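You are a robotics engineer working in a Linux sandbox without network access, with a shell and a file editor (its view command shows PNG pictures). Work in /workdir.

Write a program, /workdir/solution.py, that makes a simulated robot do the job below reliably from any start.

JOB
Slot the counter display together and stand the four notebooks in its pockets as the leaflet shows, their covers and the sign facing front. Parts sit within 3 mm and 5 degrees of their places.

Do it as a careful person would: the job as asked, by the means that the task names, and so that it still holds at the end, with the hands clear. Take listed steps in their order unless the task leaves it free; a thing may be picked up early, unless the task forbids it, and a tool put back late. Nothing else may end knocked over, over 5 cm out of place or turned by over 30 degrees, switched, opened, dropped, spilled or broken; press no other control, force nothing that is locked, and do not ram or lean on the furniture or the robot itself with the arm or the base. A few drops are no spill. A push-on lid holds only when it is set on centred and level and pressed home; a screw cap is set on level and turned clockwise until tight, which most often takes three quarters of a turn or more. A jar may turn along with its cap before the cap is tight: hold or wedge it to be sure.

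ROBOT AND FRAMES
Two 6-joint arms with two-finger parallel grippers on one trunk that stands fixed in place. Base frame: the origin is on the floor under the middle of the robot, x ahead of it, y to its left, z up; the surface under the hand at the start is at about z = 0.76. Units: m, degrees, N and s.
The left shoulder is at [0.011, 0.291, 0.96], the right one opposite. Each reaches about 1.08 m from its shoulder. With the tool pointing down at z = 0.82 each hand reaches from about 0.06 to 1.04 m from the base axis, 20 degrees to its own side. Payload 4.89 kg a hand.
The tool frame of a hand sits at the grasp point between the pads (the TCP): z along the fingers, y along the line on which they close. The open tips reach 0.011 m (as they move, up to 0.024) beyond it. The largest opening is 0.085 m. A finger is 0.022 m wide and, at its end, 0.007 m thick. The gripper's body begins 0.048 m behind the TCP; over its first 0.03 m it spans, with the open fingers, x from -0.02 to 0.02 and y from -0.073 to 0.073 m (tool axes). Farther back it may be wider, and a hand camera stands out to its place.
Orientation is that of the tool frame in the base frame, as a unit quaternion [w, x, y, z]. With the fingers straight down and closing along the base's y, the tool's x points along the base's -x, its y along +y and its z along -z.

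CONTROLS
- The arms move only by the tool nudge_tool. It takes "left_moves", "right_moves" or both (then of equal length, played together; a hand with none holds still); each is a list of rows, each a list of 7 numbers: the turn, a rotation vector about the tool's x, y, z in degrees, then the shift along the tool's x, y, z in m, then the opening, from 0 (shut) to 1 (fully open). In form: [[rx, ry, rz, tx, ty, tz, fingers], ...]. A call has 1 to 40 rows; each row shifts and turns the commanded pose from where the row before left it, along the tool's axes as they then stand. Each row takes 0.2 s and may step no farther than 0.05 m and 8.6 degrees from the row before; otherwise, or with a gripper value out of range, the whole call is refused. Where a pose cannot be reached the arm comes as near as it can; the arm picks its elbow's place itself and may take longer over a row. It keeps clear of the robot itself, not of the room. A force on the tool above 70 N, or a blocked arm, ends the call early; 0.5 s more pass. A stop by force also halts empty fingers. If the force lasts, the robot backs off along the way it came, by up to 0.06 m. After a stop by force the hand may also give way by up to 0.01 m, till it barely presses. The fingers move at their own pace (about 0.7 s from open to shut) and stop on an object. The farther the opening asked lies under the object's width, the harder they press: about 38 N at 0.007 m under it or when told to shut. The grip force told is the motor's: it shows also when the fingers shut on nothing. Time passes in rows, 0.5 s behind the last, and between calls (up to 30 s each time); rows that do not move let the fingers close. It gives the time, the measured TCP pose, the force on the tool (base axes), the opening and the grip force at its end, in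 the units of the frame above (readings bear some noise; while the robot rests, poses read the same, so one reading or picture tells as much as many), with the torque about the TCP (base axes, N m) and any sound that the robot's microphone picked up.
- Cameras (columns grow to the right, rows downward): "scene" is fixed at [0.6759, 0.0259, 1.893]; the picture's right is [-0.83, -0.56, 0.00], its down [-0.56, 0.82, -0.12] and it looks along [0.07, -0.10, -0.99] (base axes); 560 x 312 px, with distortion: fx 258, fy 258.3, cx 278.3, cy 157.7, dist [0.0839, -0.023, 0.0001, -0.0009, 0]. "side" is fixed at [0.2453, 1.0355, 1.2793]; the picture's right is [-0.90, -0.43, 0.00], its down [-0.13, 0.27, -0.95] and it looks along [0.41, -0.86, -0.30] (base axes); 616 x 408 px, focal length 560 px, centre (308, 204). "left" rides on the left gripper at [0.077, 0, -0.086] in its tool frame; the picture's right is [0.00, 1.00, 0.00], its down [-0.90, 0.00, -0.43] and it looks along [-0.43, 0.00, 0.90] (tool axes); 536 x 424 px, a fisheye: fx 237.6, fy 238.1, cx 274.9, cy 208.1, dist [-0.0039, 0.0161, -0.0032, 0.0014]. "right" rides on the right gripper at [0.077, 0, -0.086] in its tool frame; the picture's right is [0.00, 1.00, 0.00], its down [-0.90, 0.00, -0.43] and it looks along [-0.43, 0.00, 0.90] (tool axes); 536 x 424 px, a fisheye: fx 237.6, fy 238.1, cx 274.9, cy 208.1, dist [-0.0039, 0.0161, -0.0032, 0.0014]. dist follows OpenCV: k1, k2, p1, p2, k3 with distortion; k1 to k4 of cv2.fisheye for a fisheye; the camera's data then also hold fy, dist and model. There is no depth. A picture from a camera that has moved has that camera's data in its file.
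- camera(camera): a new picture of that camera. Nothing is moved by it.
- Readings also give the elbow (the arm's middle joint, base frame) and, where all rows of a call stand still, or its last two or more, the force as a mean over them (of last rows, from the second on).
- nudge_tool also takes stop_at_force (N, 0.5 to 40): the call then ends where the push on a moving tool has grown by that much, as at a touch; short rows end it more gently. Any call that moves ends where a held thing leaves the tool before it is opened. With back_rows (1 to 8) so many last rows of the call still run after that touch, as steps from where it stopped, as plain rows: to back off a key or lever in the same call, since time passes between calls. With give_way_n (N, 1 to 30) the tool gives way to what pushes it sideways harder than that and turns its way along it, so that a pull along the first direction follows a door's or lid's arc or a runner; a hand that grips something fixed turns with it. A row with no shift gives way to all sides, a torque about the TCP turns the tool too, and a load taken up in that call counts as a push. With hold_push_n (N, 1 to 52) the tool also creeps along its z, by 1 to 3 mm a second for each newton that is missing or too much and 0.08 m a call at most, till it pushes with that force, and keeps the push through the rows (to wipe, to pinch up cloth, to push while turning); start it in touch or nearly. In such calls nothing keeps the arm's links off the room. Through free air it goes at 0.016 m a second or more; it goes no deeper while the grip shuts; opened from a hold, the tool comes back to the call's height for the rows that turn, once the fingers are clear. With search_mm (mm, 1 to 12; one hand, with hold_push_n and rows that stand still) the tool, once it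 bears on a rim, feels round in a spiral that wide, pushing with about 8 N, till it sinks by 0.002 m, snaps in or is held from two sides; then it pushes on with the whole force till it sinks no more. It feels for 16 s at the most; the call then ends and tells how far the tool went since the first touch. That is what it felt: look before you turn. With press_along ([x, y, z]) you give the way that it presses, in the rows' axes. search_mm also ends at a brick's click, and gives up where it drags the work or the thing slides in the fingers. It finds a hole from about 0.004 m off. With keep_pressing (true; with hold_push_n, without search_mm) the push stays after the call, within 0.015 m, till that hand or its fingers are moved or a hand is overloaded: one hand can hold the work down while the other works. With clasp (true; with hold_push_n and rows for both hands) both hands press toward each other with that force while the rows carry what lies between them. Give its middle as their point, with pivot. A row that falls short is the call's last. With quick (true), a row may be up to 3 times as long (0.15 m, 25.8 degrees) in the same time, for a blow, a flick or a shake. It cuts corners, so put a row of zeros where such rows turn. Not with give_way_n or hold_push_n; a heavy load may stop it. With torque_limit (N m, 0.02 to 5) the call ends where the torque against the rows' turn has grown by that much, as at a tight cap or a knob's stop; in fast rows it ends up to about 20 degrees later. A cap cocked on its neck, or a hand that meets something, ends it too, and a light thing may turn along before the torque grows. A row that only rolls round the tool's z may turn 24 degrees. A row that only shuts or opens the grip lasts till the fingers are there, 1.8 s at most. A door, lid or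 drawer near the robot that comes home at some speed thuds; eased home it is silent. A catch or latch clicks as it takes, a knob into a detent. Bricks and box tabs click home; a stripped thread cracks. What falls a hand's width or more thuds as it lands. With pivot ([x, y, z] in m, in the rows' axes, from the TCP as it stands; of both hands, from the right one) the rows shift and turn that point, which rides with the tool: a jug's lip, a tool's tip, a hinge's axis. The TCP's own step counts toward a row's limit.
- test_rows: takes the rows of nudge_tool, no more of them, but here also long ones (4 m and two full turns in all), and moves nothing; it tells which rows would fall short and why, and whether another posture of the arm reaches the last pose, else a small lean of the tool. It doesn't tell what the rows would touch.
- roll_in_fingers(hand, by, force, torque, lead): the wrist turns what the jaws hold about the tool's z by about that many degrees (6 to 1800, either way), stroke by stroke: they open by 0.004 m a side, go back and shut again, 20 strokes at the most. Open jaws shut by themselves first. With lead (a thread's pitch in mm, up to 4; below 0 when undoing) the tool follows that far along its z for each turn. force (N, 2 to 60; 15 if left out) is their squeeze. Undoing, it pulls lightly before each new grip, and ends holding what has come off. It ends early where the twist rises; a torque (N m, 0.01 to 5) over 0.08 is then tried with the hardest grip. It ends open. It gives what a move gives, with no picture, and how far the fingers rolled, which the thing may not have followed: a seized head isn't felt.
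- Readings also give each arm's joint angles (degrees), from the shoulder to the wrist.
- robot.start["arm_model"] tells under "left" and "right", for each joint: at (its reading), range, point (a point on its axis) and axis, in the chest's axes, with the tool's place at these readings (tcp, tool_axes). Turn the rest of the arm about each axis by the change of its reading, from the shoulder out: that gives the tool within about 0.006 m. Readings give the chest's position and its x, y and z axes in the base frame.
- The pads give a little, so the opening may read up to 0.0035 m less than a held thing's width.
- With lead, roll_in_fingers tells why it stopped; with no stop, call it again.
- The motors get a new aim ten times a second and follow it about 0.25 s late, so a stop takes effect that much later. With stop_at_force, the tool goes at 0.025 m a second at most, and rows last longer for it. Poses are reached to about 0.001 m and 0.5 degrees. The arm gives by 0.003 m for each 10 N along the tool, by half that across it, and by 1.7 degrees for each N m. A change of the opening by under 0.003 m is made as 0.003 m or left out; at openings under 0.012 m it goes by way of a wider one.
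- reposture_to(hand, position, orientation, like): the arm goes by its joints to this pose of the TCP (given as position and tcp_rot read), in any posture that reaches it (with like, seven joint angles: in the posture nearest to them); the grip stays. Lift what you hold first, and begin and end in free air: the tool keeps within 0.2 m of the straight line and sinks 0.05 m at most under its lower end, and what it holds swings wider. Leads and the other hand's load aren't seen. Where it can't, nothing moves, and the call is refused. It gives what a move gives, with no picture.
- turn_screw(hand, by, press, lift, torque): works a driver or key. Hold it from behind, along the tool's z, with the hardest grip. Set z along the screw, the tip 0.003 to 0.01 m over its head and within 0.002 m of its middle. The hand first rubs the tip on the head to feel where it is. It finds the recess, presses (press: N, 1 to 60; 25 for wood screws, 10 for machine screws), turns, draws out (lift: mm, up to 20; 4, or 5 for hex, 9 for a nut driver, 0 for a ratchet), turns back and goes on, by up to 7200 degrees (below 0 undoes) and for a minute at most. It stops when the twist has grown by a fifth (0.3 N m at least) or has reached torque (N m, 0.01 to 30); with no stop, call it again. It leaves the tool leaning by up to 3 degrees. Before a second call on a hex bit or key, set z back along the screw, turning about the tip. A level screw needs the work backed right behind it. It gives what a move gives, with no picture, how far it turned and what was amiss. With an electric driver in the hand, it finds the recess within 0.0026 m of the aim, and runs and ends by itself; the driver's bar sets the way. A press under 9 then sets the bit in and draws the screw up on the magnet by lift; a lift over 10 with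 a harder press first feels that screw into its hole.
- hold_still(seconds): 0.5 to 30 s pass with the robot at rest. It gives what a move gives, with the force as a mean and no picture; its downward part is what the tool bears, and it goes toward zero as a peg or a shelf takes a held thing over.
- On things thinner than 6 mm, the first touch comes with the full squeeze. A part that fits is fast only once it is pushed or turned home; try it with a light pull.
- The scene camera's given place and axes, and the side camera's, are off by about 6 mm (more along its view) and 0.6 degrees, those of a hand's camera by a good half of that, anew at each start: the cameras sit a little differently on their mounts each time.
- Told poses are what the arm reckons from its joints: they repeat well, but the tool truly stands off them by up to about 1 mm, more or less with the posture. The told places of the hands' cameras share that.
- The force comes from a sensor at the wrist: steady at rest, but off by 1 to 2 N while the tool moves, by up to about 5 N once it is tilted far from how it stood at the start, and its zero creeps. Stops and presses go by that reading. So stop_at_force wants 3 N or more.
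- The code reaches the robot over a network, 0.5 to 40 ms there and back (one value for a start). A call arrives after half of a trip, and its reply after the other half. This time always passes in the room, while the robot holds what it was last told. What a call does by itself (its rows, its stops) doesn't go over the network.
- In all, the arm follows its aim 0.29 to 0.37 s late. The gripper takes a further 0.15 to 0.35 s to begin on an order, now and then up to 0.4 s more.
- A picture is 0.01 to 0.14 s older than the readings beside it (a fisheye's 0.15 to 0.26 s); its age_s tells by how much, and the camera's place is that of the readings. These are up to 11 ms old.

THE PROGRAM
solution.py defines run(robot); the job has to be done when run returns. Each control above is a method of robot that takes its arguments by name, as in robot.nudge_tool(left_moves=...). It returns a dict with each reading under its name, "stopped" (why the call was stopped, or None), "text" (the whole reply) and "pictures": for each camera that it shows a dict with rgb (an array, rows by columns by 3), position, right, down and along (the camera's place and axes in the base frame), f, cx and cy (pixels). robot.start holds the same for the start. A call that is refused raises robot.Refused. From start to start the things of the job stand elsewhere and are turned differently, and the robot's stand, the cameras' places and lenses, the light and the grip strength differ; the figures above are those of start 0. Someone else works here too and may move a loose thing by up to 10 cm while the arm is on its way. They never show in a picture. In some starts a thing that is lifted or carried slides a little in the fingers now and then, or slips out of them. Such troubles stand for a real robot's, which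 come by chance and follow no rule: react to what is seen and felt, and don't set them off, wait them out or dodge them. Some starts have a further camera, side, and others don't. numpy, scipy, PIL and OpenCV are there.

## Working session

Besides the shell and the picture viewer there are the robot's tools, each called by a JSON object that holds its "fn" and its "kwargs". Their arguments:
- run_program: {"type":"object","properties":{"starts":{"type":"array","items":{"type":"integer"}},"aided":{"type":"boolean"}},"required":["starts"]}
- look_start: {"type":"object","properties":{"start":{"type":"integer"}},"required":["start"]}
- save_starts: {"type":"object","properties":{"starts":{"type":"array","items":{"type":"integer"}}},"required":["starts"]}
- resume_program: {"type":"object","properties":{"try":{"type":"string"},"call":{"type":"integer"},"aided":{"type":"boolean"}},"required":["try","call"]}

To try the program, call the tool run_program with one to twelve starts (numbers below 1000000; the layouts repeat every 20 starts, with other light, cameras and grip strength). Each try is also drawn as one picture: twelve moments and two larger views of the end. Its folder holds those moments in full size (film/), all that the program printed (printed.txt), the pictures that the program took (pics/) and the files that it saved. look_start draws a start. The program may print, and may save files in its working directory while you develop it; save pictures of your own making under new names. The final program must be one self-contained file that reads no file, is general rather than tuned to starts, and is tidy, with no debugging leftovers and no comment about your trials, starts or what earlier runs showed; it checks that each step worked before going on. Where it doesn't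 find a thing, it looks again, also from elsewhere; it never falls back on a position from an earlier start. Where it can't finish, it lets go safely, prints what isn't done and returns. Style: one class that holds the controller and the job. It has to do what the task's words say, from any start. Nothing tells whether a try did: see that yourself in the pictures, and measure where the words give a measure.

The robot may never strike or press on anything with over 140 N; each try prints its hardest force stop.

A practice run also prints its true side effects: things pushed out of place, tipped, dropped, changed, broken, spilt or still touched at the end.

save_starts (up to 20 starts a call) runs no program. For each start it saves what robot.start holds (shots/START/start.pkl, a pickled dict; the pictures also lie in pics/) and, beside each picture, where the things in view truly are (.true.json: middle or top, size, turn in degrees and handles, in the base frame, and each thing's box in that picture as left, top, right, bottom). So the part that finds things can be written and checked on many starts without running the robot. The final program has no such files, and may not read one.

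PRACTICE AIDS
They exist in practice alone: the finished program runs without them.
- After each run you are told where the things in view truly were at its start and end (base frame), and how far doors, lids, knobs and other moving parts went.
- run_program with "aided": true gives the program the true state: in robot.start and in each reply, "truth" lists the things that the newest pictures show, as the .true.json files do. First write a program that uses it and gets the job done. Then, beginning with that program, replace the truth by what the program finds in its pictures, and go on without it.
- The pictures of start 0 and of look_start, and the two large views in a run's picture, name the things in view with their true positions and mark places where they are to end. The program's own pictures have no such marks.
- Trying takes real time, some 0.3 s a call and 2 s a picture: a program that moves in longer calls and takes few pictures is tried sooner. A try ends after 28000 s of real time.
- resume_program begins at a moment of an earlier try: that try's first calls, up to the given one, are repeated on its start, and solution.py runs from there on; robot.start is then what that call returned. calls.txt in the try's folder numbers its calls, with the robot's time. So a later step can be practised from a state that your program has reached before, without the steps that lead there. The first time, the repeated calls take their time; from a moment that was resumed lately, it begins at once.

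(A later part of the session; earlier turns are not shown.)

```bash
cd /workdir && wc -l src/*.py && cat src/e_job.py
```

```text
   290 src/a_geo.py
   235 src/b_robot.py
   369 src/c_vis.py
   528 src/d_ctl.py
   562 src/e_job.py
   242 src/z_dbg.py
  2226 total

    def plan_detour(self, part):
        """A move within the part's rack that makes the part easier to take, if one is worth it."""
        best = Record(cost=self.plan_grasp(part, part.home).cost - DETOUR_COST, mover=None)
        if best.cost < 0 or part.on is self.base:
            return best
        neighbours = family(part.on, self.bodies)[1:]
        free = [seat for seat in part.on.seats if all(other.seat is not seat for other in neighbours)]
        for mover in neighbours if free else ():
            cost = self.plan_grasp(mover, free[0]).cost
            before = mover.seat, mover.pose
            mover.seat, mover.pose = free[0], part.on.pose @ free[0].pose
            cost += self.plan_grasp(part, part.home).cost
            mover.seat, mover.pose = before
            if cost < best.cost:
                best = Record(cost=cost, mover=mover, seat=free[0])
        return best

    # ------------------------------------------------------------ taking a part

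    def post_watch(self, hand, seat):
        """Bring the other hand to where it sees the held part's face as the part enters the seat.

        A tall part is watched from further off and more squarely."""
        hold, goal, watcher = self.held[hand], seat.on.pose @ seat.pose, OTHER[hand]
        tools = self.sweep(hold.part, goal, inverse(hold.pose), seat.hover)[[0, 3, 6]]
        others = np.concatenate([self.robot_balls(hand, tool) for tool in tools])
        extra = max(0.0, 1.5 * hold.part.shape.high[2] - 0.23)

        def cost(tools, outward, distances):
            return (2 * np.abs(outward[:, 2] - 0.55 + 2 * extra) + 4 * np.abs(distances - 0.23 - extra)
                    + 3 * np.maximum(0, 0.7 - np.abs(outward @ goal[:3, 1])) + 0.3 * turned(tools, DOWN))

        target = goal[:3, 3] + UP * (seat.mouth + 0.01 + extra)
        tools = list(islice(self.viewpoints(watcher, target, cost, others), 60))
        costs = [vagueness(self.imagine(watcher, tool), hold.part, self.bodies) * (1 + rank / 120)
                 for rank, tool in enumerate(tools)]
        self.go_to_first(watcher, (tools[index] for index in np.argsort(costs)))

    def approach(self, part, seat):
        """Bring a hand before the part, following the part if it has been moved; give the plan."""
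        for _ in range(5):
            plan = self.plan_grasp(part, seat)
            if not plan.hand:
                raise RuntimeError(f"no grasp brings the {part.name} to its place")
            hand, planned = plan.hand, part.pose
            tool = planned @ plan.grasp
            self.park(OTHER[hand])
            view = self.look_at(hand, tool[:3, 3] - 0.03 * UP, tool, 0.28)
            if not self.locate([view], part.on):
                self.seek(hand, part.on)
            if apart(planned, part.pose)[0] > 0.012:
                continue
            planned, above = part.pose, self.aim[hand]
            self.come_before(part, plan)
            if self.locate([self.look(hand)], part.on) and apart(planned, part.pose)[0] < 5 * MM:
                return plan
            self.travel(hand, above, stop_at_force=12)
        raise RuntimeError(f"the {part.name} is not where the hand can take it")

    def come_before(self, part, plan):
        self.set_fingers(plan.hand, plan.kind.opening)
        self.travel(plan.hand, part.pose @ self.stand_off(part, plan.grasp), stop_at_force=12)

    def seek(self, hand, body):
        """Look for the base or a rack from higher up and from other sides."""
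        for yaw, lean in ((0, 0), (-40 * SIDE[hand], -20), (30 * SIDE[hand], -30)):
            view = self.look_at(hand, body.pose[:3, 3], turn("z", yaw) @ turn("y", lean) @ DOWN, 0.34)
            if self.locate([view], body):
                return
        raise RuntimeError(f"the {body.name} is not to be found")

    def grip(self, part, plan):
        """Slide the open fingers onto the part before them and shut them."""
        hand, kind = plan.hand, plan.kind
        stand_off, tool = part.pose @ self.stand_off(part, plan.grasp), part.pose @ plan.grasp
        self.line(hand, stand_off, 0.006)
        blocked = self.line(hand, tool, 0.005, stop_at_force=6)
        if not blocked:
            if kind.sink:
                self.line(hand, tool @ shift(z=kind.sink), MM, stop_at_force=3)
            self.set_fingers(hand, 0.0)
        if blocked or not self.bears_on(hand, kind.width):
            self.set_fingers(hand, kind.opening)
            self.line(hand, stand_off, 0.01)
            raise RuntimeError(f"the fingers missed the {part.name}")
        grasp = inverse(part.pose) @ self.tool(hand) if kind.sink else plan.grasp
        self.held[hand] = Record(part=part, grasp=grasp, pose=inverse(grasp), width=kind.width, final=plan.final)
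        part.on = None

    def lift(self, hand, rise):
        self.line(hand, shift(z=rise) @ self.aim[hand], 0.004)
        self.check_hold(hand)

    def pick(self, part, seat):
        """Take a part from its seat and lift it clear; give the hand that holds it."""
        plan = self.approach(part, seat)
        self.grip(part, plan)
        self.lift(plan.hand, part.seat.hover)
        return plan.hand

    # ------------------------------------------------------------ setting a part

    def measure_hold(self, hand, seat):
        """Measure, with both cameras, how the held part stands to what it is to be set in."""
        hold, holder = self.held[hand], seat.on
        part = hold.part
        views = own, watching = self.look(hand), self.look(OTHER[hand])
        self.check_hold(hand)
        if self.match(views, family(holder, self.bodies)) < FAIR_MATCH and not self.locate(views, holder):
            self.seek(OTHER[hand], holder)
            raise RuntimeError(f"the {holder.name} is not where it was")
        for reach, angle in ((0, 0), (6 * MM, 4), (0.024, 24)):
            if reach:
                steps = lattice(around(reach, reach / 6), [0], around(reach, reach / 6), [0],
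                                around(angle, angle / 8) * DEG, [0])
                search(views, part, self.bodies, steps, inverse(hold.pose), coarse=True)
            free = self.freedoms(holder) + [(part, spread((5, 0.5, 5), (0.3, 4, 0.3)), part.pose),
                                            (watching, spread(1.5, 0.3), np.eye(4))]
            refine(views, family(holder, self.bodies) + [part], self.bodies, free, (4, 3, 2, 1.5, 1.5))
            if part.support > 0.55 and agreement([watching], [part], self.bodies, STILL)[1, 0] > 0.33:
                hold.pose = inverse(self.tool(hand)) @ part.pose
                return
            part.pose = self.tool(hand) @ hold.pose
        self.poor_views.append(watching)
        raise RuntimeError(f"the {part.name} does not show in the fingers")

    def offset(self, part, seat, height=0.0):
        """How far the ends of the part's foot are from their places: along, across and in height."""
        foot = np.outer((-1, 1), (part.shape.high[0], 0, 0))
        goal = seat.on.pose @ seat.pose @ shift(z=height)
        return np.abs(carry(inverse(goal) @ part.pose, foot) - foot).max(0)

    def height(self, part, seat):
        return (inverse(seat.on.pose @ seat.pose) @ part.pose)[2, 3]

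    def over(self, hand, seat, height, aside=(0, 0)):
        """The tool pose that has the held part at a height over its seat."""
        return seat.on.pose @ seat.pose @ shift(*aside, height) @ inverse(self.held[hand].pose)

    def align(self, hand, seat):
        """Bring the held part just over the mouth of its seat."""
        part, height = self.held[hand].part, seat.mouth + 3 * MM
        for _ in range(6):
            self.measure_hold(hand, seat)
            off = self.offset(part, seat, height)
            if np.all(off < (1.5 * MM, 1.0 * MM, 2.5 * MM)):
                return
            if np.hypot(*off[:2]) > 8 * MM:
                self.travel(hand, self.over(hand, seat, seat.hover))
            else:
                self.line(hand, self.over(hand, seat, height), 0.005, stop_at_force=6)
        if np.any(off > 3 * MM):
            raise RuntimeError(f"the {part.name} does not come over its place")

    def lower(self, hand, seat, level, force):
        """Let the held part down to a level in its seat, or till it bears that force."""
        part, start = self.held[hand].part, self.aim[hand]
        height = self.height(part, seat)
        levels = [height]
        while levels[-1] > level or len(levels) < 2:
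            careful = levels[-1] > seat.mouth - 4 * MM or levels[-1] < 3 * MM
            levels.append(levels[-1] - (1 if careful else 2.5) * MM)
        self.send({hand: [shift(z=step - height) @ start for step in levels[1:]]}, stop_at_force=force)
        self.check_hold(hand)

    def enter(self, hand, seat):
        """Bring the held part's foot into the mouth of its seat, feeling for it if need be."""
        part = self.held[hand].part
        self.lower(hand, seat, seat.mouth - 8 * MM, 4)
        if seat.narrow and self.height(part, seat) > seat.mouth - 2.5 * MM:
            down = [float(value) for value in -self.aim[hand][2, :3]]
            self.send({hand: [self.aim[hand]] * 2}, hold_push_n=10, search_mm=2.5, press_along=down)
            self.check_hold(hand)
        return self.height(part, seat) < seat.mouth - 2.5 * MM

    def push_in(self, hand, seat):
        """Push the held part into a snug seat; tell whether it would stand there by itself."""
        self.lower(hand, seat, -2 * MM, 13)
        return self.height(self.held[hand].part, seat) < seat.mouth - 8 * MM

    def get_past(self, hand, seat):
        """Step round the top of a wall that the held part has landed on, and back to the middle."""
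        part = self.held[hand].part
        landed = self.height(part, seat)
        for aside in np.array([(2.5, 0), (-2.5, 0), (0, 1.5), (0, -1.5)]) * MM:
            self.line(hand, self.over(hand, seat, landed + 7 * MM, aside), 0.003, stop_at_force=6)
            self.lower(hand, seat, landed - 11 * MM, 4)
            if self.height(part, seat) < landed - 8 * MM:
                self.line(hand, self.over(hand, seat, self.height(part, seat)), stop_at_force=4)
                return True
        return False

    def let_down(self, hand, seat):
        """Let the held part down onto the floor of a loose seat."""
        part = self.held[hand].part
        for _ in range(3):
            self.lower(hand, seat, -8 * MM, 4)
            if self.height(part, seat) < 2.5 * MM:
                return True
            if seat.narrow or not self.get_past(hand, seat):
                break
        return False

    def insert(self, hand, seat):
        part = self.held[hand].part
        self.travel(hand, self.over(hand, seat, seat.hover))
        self.post_watch(hand, seat)
        sink = self.push_in if seat.corners else self.let_down
        for _ in range(3):
            self.align(hand, seat)
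            if self.enter(hand, seat) and sink(hand, seat):
                return
            rise = seat.mouth + 6 * MM - self.height(part, seat)
            if self.line(hand, shift(z=rise) @ self.aim[hand], 0.003, stop_at_force=4) and seat.corners:
                return
        raise RuntimeError(f"the {part.name} does not go into the {seat.on.name}")

    def let_go(self, hand):
        hold = self.held[hand]
        self.held[hand] = None
        self.set_fingers(hand, min(FULL_GAP, hold.width + LEAST_ROOM))
        away = self.aim[hand] @ inverse(hold.grasp) @ self.stand_off(hold.part, hold.grasp)
        if all(self.line(hand, away @ shift(z=-0.01), 0.005, 3, stop_at_force=force) for force in (4, 4, 8)):
            raise RuntimeError(f"the fingers do not come off the {hold.part.name}")

    def release(self, hand, seat):
        part = self.held[hand].part
        part.on, part.seat = seat.on, seat
        self.let_go(hand)

    def pressing_way(self, hand, part, corner, rise):
        """Free tool poses that bring the shut finger tips before, over and onto a part's corner.

        The hand leans only in the part's plane, so that it does not push the part over;
        an upright hand bears on the top edge beside the corner."""
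        place = part.seat.on.pose @ part.seat.pose @ corner.place
        upright = frame(axes=inverse(part.seat.pose)[:3, :3])
        options = lattice((0, 12, 20, 28, 34, 40), (0, -3, -5), around(90, 30))
        tools = np.array([place @ shift(y=across * MM) @ turn("y", lean * corner.outward)
                          @ shift(x=(0.04 * lean if lean else -20) * corner.outward * MM) @ upright
                          @ turn("z", -yaw * SIDE[hand]) @ DOWN @ shift(z=-finger_tip(0))
                          for lean, across, yaw in options])
        ways = np.array([shift(z=rise) @ tools @ shift(z=-0.03), shift(z=rise) @ tools, tools])
        joints, ease = solve_joints(self.arms[hand], np.concatenate(ways))
        room = self.clearances(hand, joints, 0.0, self.robot_balls(OTHER[hand]), part).min(1)
        room = np.where(ease > 15, room, 0).reshape(3, -1).min(0)
        if room.max() < 3 * MM:
            raise NoWay(f"the {hand} hand cannot press on the {part.name}")
        costs = np.abs(options - (12, 0, 10)) @ (1, 1, 0.1) + 8 * np.maximum(0, 7 - room / MM)
        return ways[:, np.where(room < 3 * MM, np.inf, costs).argmin()]

    def press(self, tools, depth):
        """Aim that far under the tool poses; tell whether each hand comes to bear at its pose."""
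        goals = {hand: shift(z=-depth) @ tool for hand, tool in tools.items()}
        if not self.lines(goals, 0.003, stop_at_force=40):
            self.aim.update(goals)
        return all(-5 * MM < (inverse(tool) @ self.tool(hand))[2, 3] / tool[2, 2] < MM
                   for hand, tool in tools.items())

    def press_home(self, part, first="left"):
        """Press a part straight down, a panel at both ends at once, till it stands on the base."""
        rise, before, over, tools = max(0.0, self.height(part, part.seat)) + 0.018, {}, {}, {}
        corners = dict(zip(HANDS if len(part.seat.corners) == 2 else [first], part.seat.corners))
        for hand in sorted(corners, key=lambda hand: hand != first):
            before[hand], over[hand], tools[hand] = self.pressing_way(hand, part, corners[hand], rise)
            self.set_fingers(hand, 0.0)
            self.travel(hand, before[hand])
        blocked = self.lines(over, 0.005, stop_at_force=5)
        home = not blocked and any(self.press(tools, depth) for depth in (0.009, 0.015))
        self.lines(over, 0.005, 0)
        self.lines(before, 0.01)
        if not home:
            raise RuntimeError(f"the {part.name} does not go home")
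        part.pose = part.seat.on.pose @ part.seat.pose

    def seated(self, views, part):
        """Whether the views show the part in its seat."""
        holder = part.seat.on
        part.pose = place = holder.pose @ part.seat.pose
        free = [entry for entry in self.freedoms(holder) if entry[0] is not part]
        free.append((part, spread((2, 2, 1), (3, 1, 2)), part.seat.pose))
        free += [(view, spread(1.5, 0.3), np.eye(4)) for view in views[1:]]
        self.fit(views, holder, free, (4, 3, 2, 1.5))
        place, middle = holder.pose @ part.seat.pose, frame((part.shape.low + part.shape.high) / 2)
        distance, angle = apart(place @ middle, part.pose @ middle)
        if part.support > 0.5 and distance < 2.8 * MM and angle < 4.5:
            return True
        part.pose = place
        return False

    def confirm(self, hand, part):
        """Whether the part stands in its seat; it is looked at from several sides before a no."""
        holder = part.seat.on
        target = carry(holder.pose @ part.seat.pose, (0, 0, 0.6 * part.shape.high[2]))
        self.park(OTHER[hand])
        for yaw in (-35, 10, -65):
            wish = turn("z", yaw * SIDE[hand]) @ turn("y", -25) @ DOWN
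            view = self.look_at(hand, target, wish, max(0.25, 1.5 * part.shape.high[2]))
            if self.locate([view], holder) and self.seated([view], part):
                return True
            self.poor_views.append(view)
        return False

    # ------------------------------------------------------------ taking up a fallen part

    def trace(self, part):
        """Find a part that has left the fingers: first near where it was last, then further off."""
        last = np.r_[carry(part.pose, (part.shape.low + part.shape.high) / 2)[:2], self.table]
        self.bodies = [body for body in self.bodies if body is not part]
        for hand in HANDS:
            if self.aim[hand][2, 3] < self.table + 0.26:
                self.line(hand, shift(z=0.08) @ self.aim[hand], 0.008, stop_at_force=8)
        for aside in ((0, 0, 0), (-0.15, 0, 0), (0.05, -0.2, 0), (0.05, 0.2, 0)):
            spot, views = last + aside, []
            for hand, yaw, lean in (("right", 0, 15), ("right", 80, -15), ("left", -80, -15), ("left", 0, -25)):
                self.park(OTHER[hand])
                wish = turn("z", yaw) @ turn("y", lean) @ DOWN
                views.append(self.look_at(hand, spot + 0.05 * UP, wish, 0.34))
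            for holder in [self.base] + self.racks:
                if np.linalg.norm(holder.pose[:3, 3] - spot) < 0.3:
                    self.locate(views, holder)
            if self.hunt(views, part, spot):
                return
        raise NoWay(f"the {part.name} is lost")

    def arms_apart(self, ways, gaps, part):
        """The least distance between the arms, and from each to all but the part, at their tool poses."""
        room, balls = np.inf, {}
        for hand, tools in ways.items():
            joints, ease = solve_joints(self.arms[hand], tools)
            if ease.min() < 12:
                return -1.0
            balls[hand] = np.concatenate([placed(tools, gripper_balls(gaps[hand])),
                                          forward(self.arms[hand], joints)[1]], 1)
            room = min([room] + [body_clearance(balls[hand], body).min() for body in self.bodies if body is not part])
        return min([room] + [ball_clearance(left, right) / 2 for left, right in zip(*balls.values())])

    def plan_tipping(self, part):
        """How one hand can stop an edge of a lying part while the other raises it by the opposite one."""
        plans, half = [], (part.shape.high - part.shape.low) / 2
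        centre = part.pose @ frame(part.shape.low + half)
        face = np.sign(centre[2, 1])
        for spin in (0, 90, 180, 270):
            sheet = centre @ turn("y", spin) @ turn("x", -90 * face)
            length, breadth = half[[0, 2]] if spin % 180 == 0 else half[[2, 0]]
            foot = sheet @ shift(-length, 0, -half[1])
            if np.abs(carry(foot, [(0, breadth, 0), (0, -breadth, 0)])[:, 2] - self.table).max() > 4 * MM:
                continue
            hinge = shift(*foot[:2, 3], self.table) @ turn("z", np.arctan2(foot[1, 0], foot[0, 0]) / DEG)
            angles = np.linspace(np.arcsin(foot[2, 0]) / DEG, TIPPED, 5)
            rising = np.array([hinge @ shift(part.thickness * np.sin(angle * DEG)) @ turn("y", -angle)
                               for angle in angles])
            tipped = Record(shape=part.shape, pose=rising[-1] @ inverse(foot) @ part.pose)
            path = carry(rising, np.array([[2 * length, 0, 2 * MM]]))[:, 0]
            skin = placed(rising[1:] @ inverse(foot) @ part.pose, np.insert(part.shape.skin[::5, 0], 3, 0, 1))
            if min(body_clearance(skin, body).min() for body in self.bodies if body is not part) < MM:
                continue
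            stops, pushes = [], []
            for yaw in around(180, 45)[1:]:
                for lean in (12, 20):
                    tip, height = tip_pose(lean, yaw, 1)
                    stop = hinge @ shift(z=height) @ tip
                    palm = gripper_balls(0.0)[gripper_balls(0.0)[:, 2] < -0.01]
                    if height < 6 * MM and body_clearance(placed(stop, palm), tipped) > 0:
                        stops.append(stop[None])
                for lean in (15, 35):
                    pushes.append(np.array([frame(point, hinge[:3, :3]) @ tip_pose(slant, yaw, -1)[0]
                                            for point, slant in zip(path, np.linspace(4, lean, 5))]))
            for hand in HANDS:
                def rated(hand, ways):
                    for way in ways:
                        joints, ease = solve_joints(self.arms[hand], shift(z=6 * MM) @ way)
                        room = self.clearances(hand, joints, 0.0, NOWHERE, part)[:, :-2].min() if ease.min() > 15 else 0
                        if room > 6 * MM:
                            yield np.maximum(0, 35 - ease.min()) / 25 + 0.03 * np.max(joints[:, 5] ** 2) + 30 * max(0, 0.02 - room), way
                for (first, stop), (second, push) in product(rated(hand, stops), rated(OTHER[hand], pushes)):
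                    plans.append(Record(cost=first + second + 2 * abs(length - 0.07), hand=hand, stop=stop[0], push=push,
                                        hinge=hinge, tipped=tipped.pose))
        tried = []
        for plan in sorted(plans, key=lambda plan: plan.cost):
            hand, pusher = plan.hand, OTHER[plan.hand]
            ways = {hand: np.array([plan.stop] * 5), pusher: plan.push}
            if sum(plan.hinge is other.hinge and hand == other.hand for other in tried) > 1:
                continue
            if self.arms_apart(ways, dict.fromkeys(HANDS, 0.0), part) < 5 * MM:
                continue
            tried.append(plan)

            def fits(hand, grasp):
                ways = {hand: self.sweep(part, plan.tipped, grasp, 0)[:4], pusher: plan.push[[-1] * 4]}
                return self.arms_apart(ways, {hand: part.faces.opening, pusher: 0.0}, part) > 4 * MM

            beside = placed(inverse(plan.tipped), self.robot_balls(pusher, plan.push[-1], 0.0))
            plan.grip = self.choose_grasp(part, part.faces, [(plan.tipped, LIFT)], [hand], beside, fits)
            if plan.grip.hand:
                return plan
        return None

    def touch_down(self, hand, tool):
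        """Lower the shut fingers to a pose, or onto the table if that comes first."""
        self.set_fingers(hand, 0.0)
        self.travel(hand, shift(z=0.02) @ tool, stop_at_force=12)
        if self.line(hand, shift(z=5 * MM) @ tool, 0.004, 0, stop_at_force=4):
            raise RuntimeError(f"the {hand} hand touches something too early")
        if self.line(hand, shift(z=-5 * MM) @ tool, MM, stop_at_force=3):
            self.line(hand, shift(z=MM) @ self.aim[hand])

    def tip_up(self, part, plan):
        """Raise a lying part onto an edge with both hands, and grip it with the one that stopped it."""
        hand, pusher, along = plan.hand, OTHER[plan.hand], plan.hinge[:3, 0]
        self.park(pusher)
        self.touch_down(hand, frame(-4 * MM * along) @ plan.stop)
        self.touch_down(pusher, frame(4 * MM * along) @ plan.push[0])
        if not self.line(pusher, frame(-0.022 * along) @ self.aim[pusher], MM, stop_at_force=4):
            raise RuntimeError(f"the fingers pass the edge of the {part.name}")
        slid = frame(along * (along @ (self.tool(pusher) - plan.push[0])[:3, 3]))
        foot, poses = (slid @ plan.hinge)[:3, 3], []
        for first, last in zip(plan.push, plan.push[1:]):
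            for share in np.arange(1, 9) / 8:
                tool = slid @ between(first, last, share)
                poses.append(tool)
        raise NotImplementedError

    def meeting(self, part, hold, giver, grasp):
        """A pose of a held part in free air at which the other hand reaches a grasp; or None."""
        taker, middle = OTHER[giver], (part.shape.low + part.shape.high) / 2
        angles = lattice(around(150, 30), around(90, 22.5), around(90, 22.5))
        tools = to_pose(np.c_[0 * angles, Rotation.from_euler("ZYX", angles, degrees=True).as_rotvec()]) @ DOWN
        poses = tools @ inverse(grasp)
        poses[:, :3, 3] += carry(self.base.pose, (-0.2, 0, 0.24)) - carry(poses, middle[None])[:, 0]
        costs = 0
        for hand, held in ((giver, hold.grasp), (taker, grasp)):
            joints, ease = solve_joints(self.arms[hand], poses @ held)
            costs = costs + np.where(ease > 20, np.maximum(0, 45 - ease) / 25 + 0.03 * joints[:, 5] ** 2, np.inf)
            costs += (poses @ held)[:, 2, 2] + np.maximum(0, SIDE[hand] * (poses @ held)[:, 1, 2])
        for index in np.argsort(costs)[:min(12, np.isfinite(costs).sum())]:
            giving, taking = (self.sweep(part, poses[index], held, 0)[[0, 2, 3]] for held in (hold.grasp, grasp))
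            ways = {giver: giving[[0, 0, 0, 1, 2]], taker: taking[[2, 1, 0, 0, 0]]}
            gaps = {giver: round(min(FULL_GAP, hold.width + LEAST_ROOM), 3), taker: part.faces.opening}
            if self.arms_apart(ways, gaps, part) > 4 * MM:
                return poses[index]
        return None

    def hand_over(self, giver, seat):
        """Pass the held part to the other hand, with a grasp that serves in the seat if there is one."""
        hold, taker = self.held[giver], OTHER[giver]
        part = hold.part
        beside = placed(hold.grasp, gripper_balls(round(min(FULL_GAP, hold.width + LEAST_ROOM), 3)))

        def fits(_, grasp):
            return self.meeting(part, hold, giver, grasp) is not None

        plan = self.choose_grasp(part, part.faces, [(seat.on.pose @ seat.pose, seat.hover)], [taker], beside, fits)
        if not plan.hand:
            raise NoWay(f"the {part.name} cannot be passed on")
        plan.final = True
        self.park(taker)
        self.travel(giver, self.meeting(part, hold, giver, plan.grasp) @ inverse(hold.pose))
        self.come_before(part, plan)
        self.grip(part, plan)
        self.let_go(giver)
        self.park(giver)
        return taker

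    def retrieve(self, part, seat):
        raise NoWay(f"the {part.name} is lost")

    def move(self, part, seat):
        """Take a part to a seat, from where the last attempt left it, and check that it stands there."""
        hand = next((hand for hand in HANDS if self.held[hand]), None)
        if hand is None and part.on is None:
            self.retrieve(part, seat)
        if hand is None and part.seat is seat and seat.corners:
            hand = "right"
            self.seek(hand, seat.on)
        else:
            hand = hand or self.pick(part, seat)
            self.insert(hand, seat)
            self.release(hand, seat)
        if seat.corners:
            self.park(OTHER[hand])
            self.press_home(part, hand)
        elif self.seated([self.look(hand), self.look(OTHER[hand])], part):
            return
        if not self.confirm(hand, part):
            raise RuntimeError(f"the {part.name} does not sit right")

    def persist(self, step, *arguments):
        """Carry out a step, with further attempts if it fails."""
        self.poor_views = []
        for attempts_left in range(ATTEMPTS)[::-1]:
            try:
                return step(*arguments)
            except self.troubles as trouble:
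                if not attempts_left:
                    raise
                print(f"{trouble}; trying again")

    # ------------------------------------------------------------ the job

    def prepare(self):
        """Find all things; till the leaflet is found, the room close behind the base is kept clear."""
        overviews = self.survey()
        self.leaflet.pose = self.base.pose @ shift(0.12)
        self.bodies.append(self.leaflet)
        left, right = (self.persist(self.calibrate, hand) for hand in HANDS)
        for rack in self.racks:
            self.locate(overviews, rack)
        self.find(overviews + left[1:3] + right[1:3], self.leaflet, carry(self.base.pose, (0.2, 0, 0)))
        self.locate(left + right, self.leaflet)

    def settle(self):
        """Press all panels home once more, since each that goes in may lift those before it."""
        for panel in self.panels[2::-1]:
            panel.done = False
            self.persist(self.press_home, panel)
            panel.done = True

    def build(self):
        self.prepare()
        for part in self.parts:
            if part.done:
                continue
            detour = self.plan_detour(part)
            if detour.mover:
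                self.persist(self.move, detour.mover, detour.seat)
            self.persist(self.move, part, part.home)
            part.done = True
        self.settle()

    def put_down(self, hand):
        """Set the held part back where it came from, else on whatever is under it."""
        part = self.held[hand].part
        try:
            self.insert(hand, part.seat)
        except self.troubles:
            self.line(hand, shift(z=self.table - part.pose[2, 3]) @ self.aim[hand], 0.003, stop_at_force=4)
        if self.held[hand]:
            self.release(hand, part.seat)

    def withdraw(self):
        for hand in sorted(HANDS, key=lambda hand: not self.held[hand]):
            try:
                if self.held[hand]:
                    self.put_down(hand)
                self.park(hand)
            except self.troubles as trouble:
                print(trouble)

    def work(self):
        try:
            self.build()
        except self.troubles as trouble:
            print(f"Giving up: {trouble}.")
        self.withdraw()
        undone = [part.name for part in self.parts if not part.done]
        print("Not in place: " + ", ".join(undone) if undone else "The display is complete.")


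def run(robot):
    DisplayBuilder(robot).work()
```

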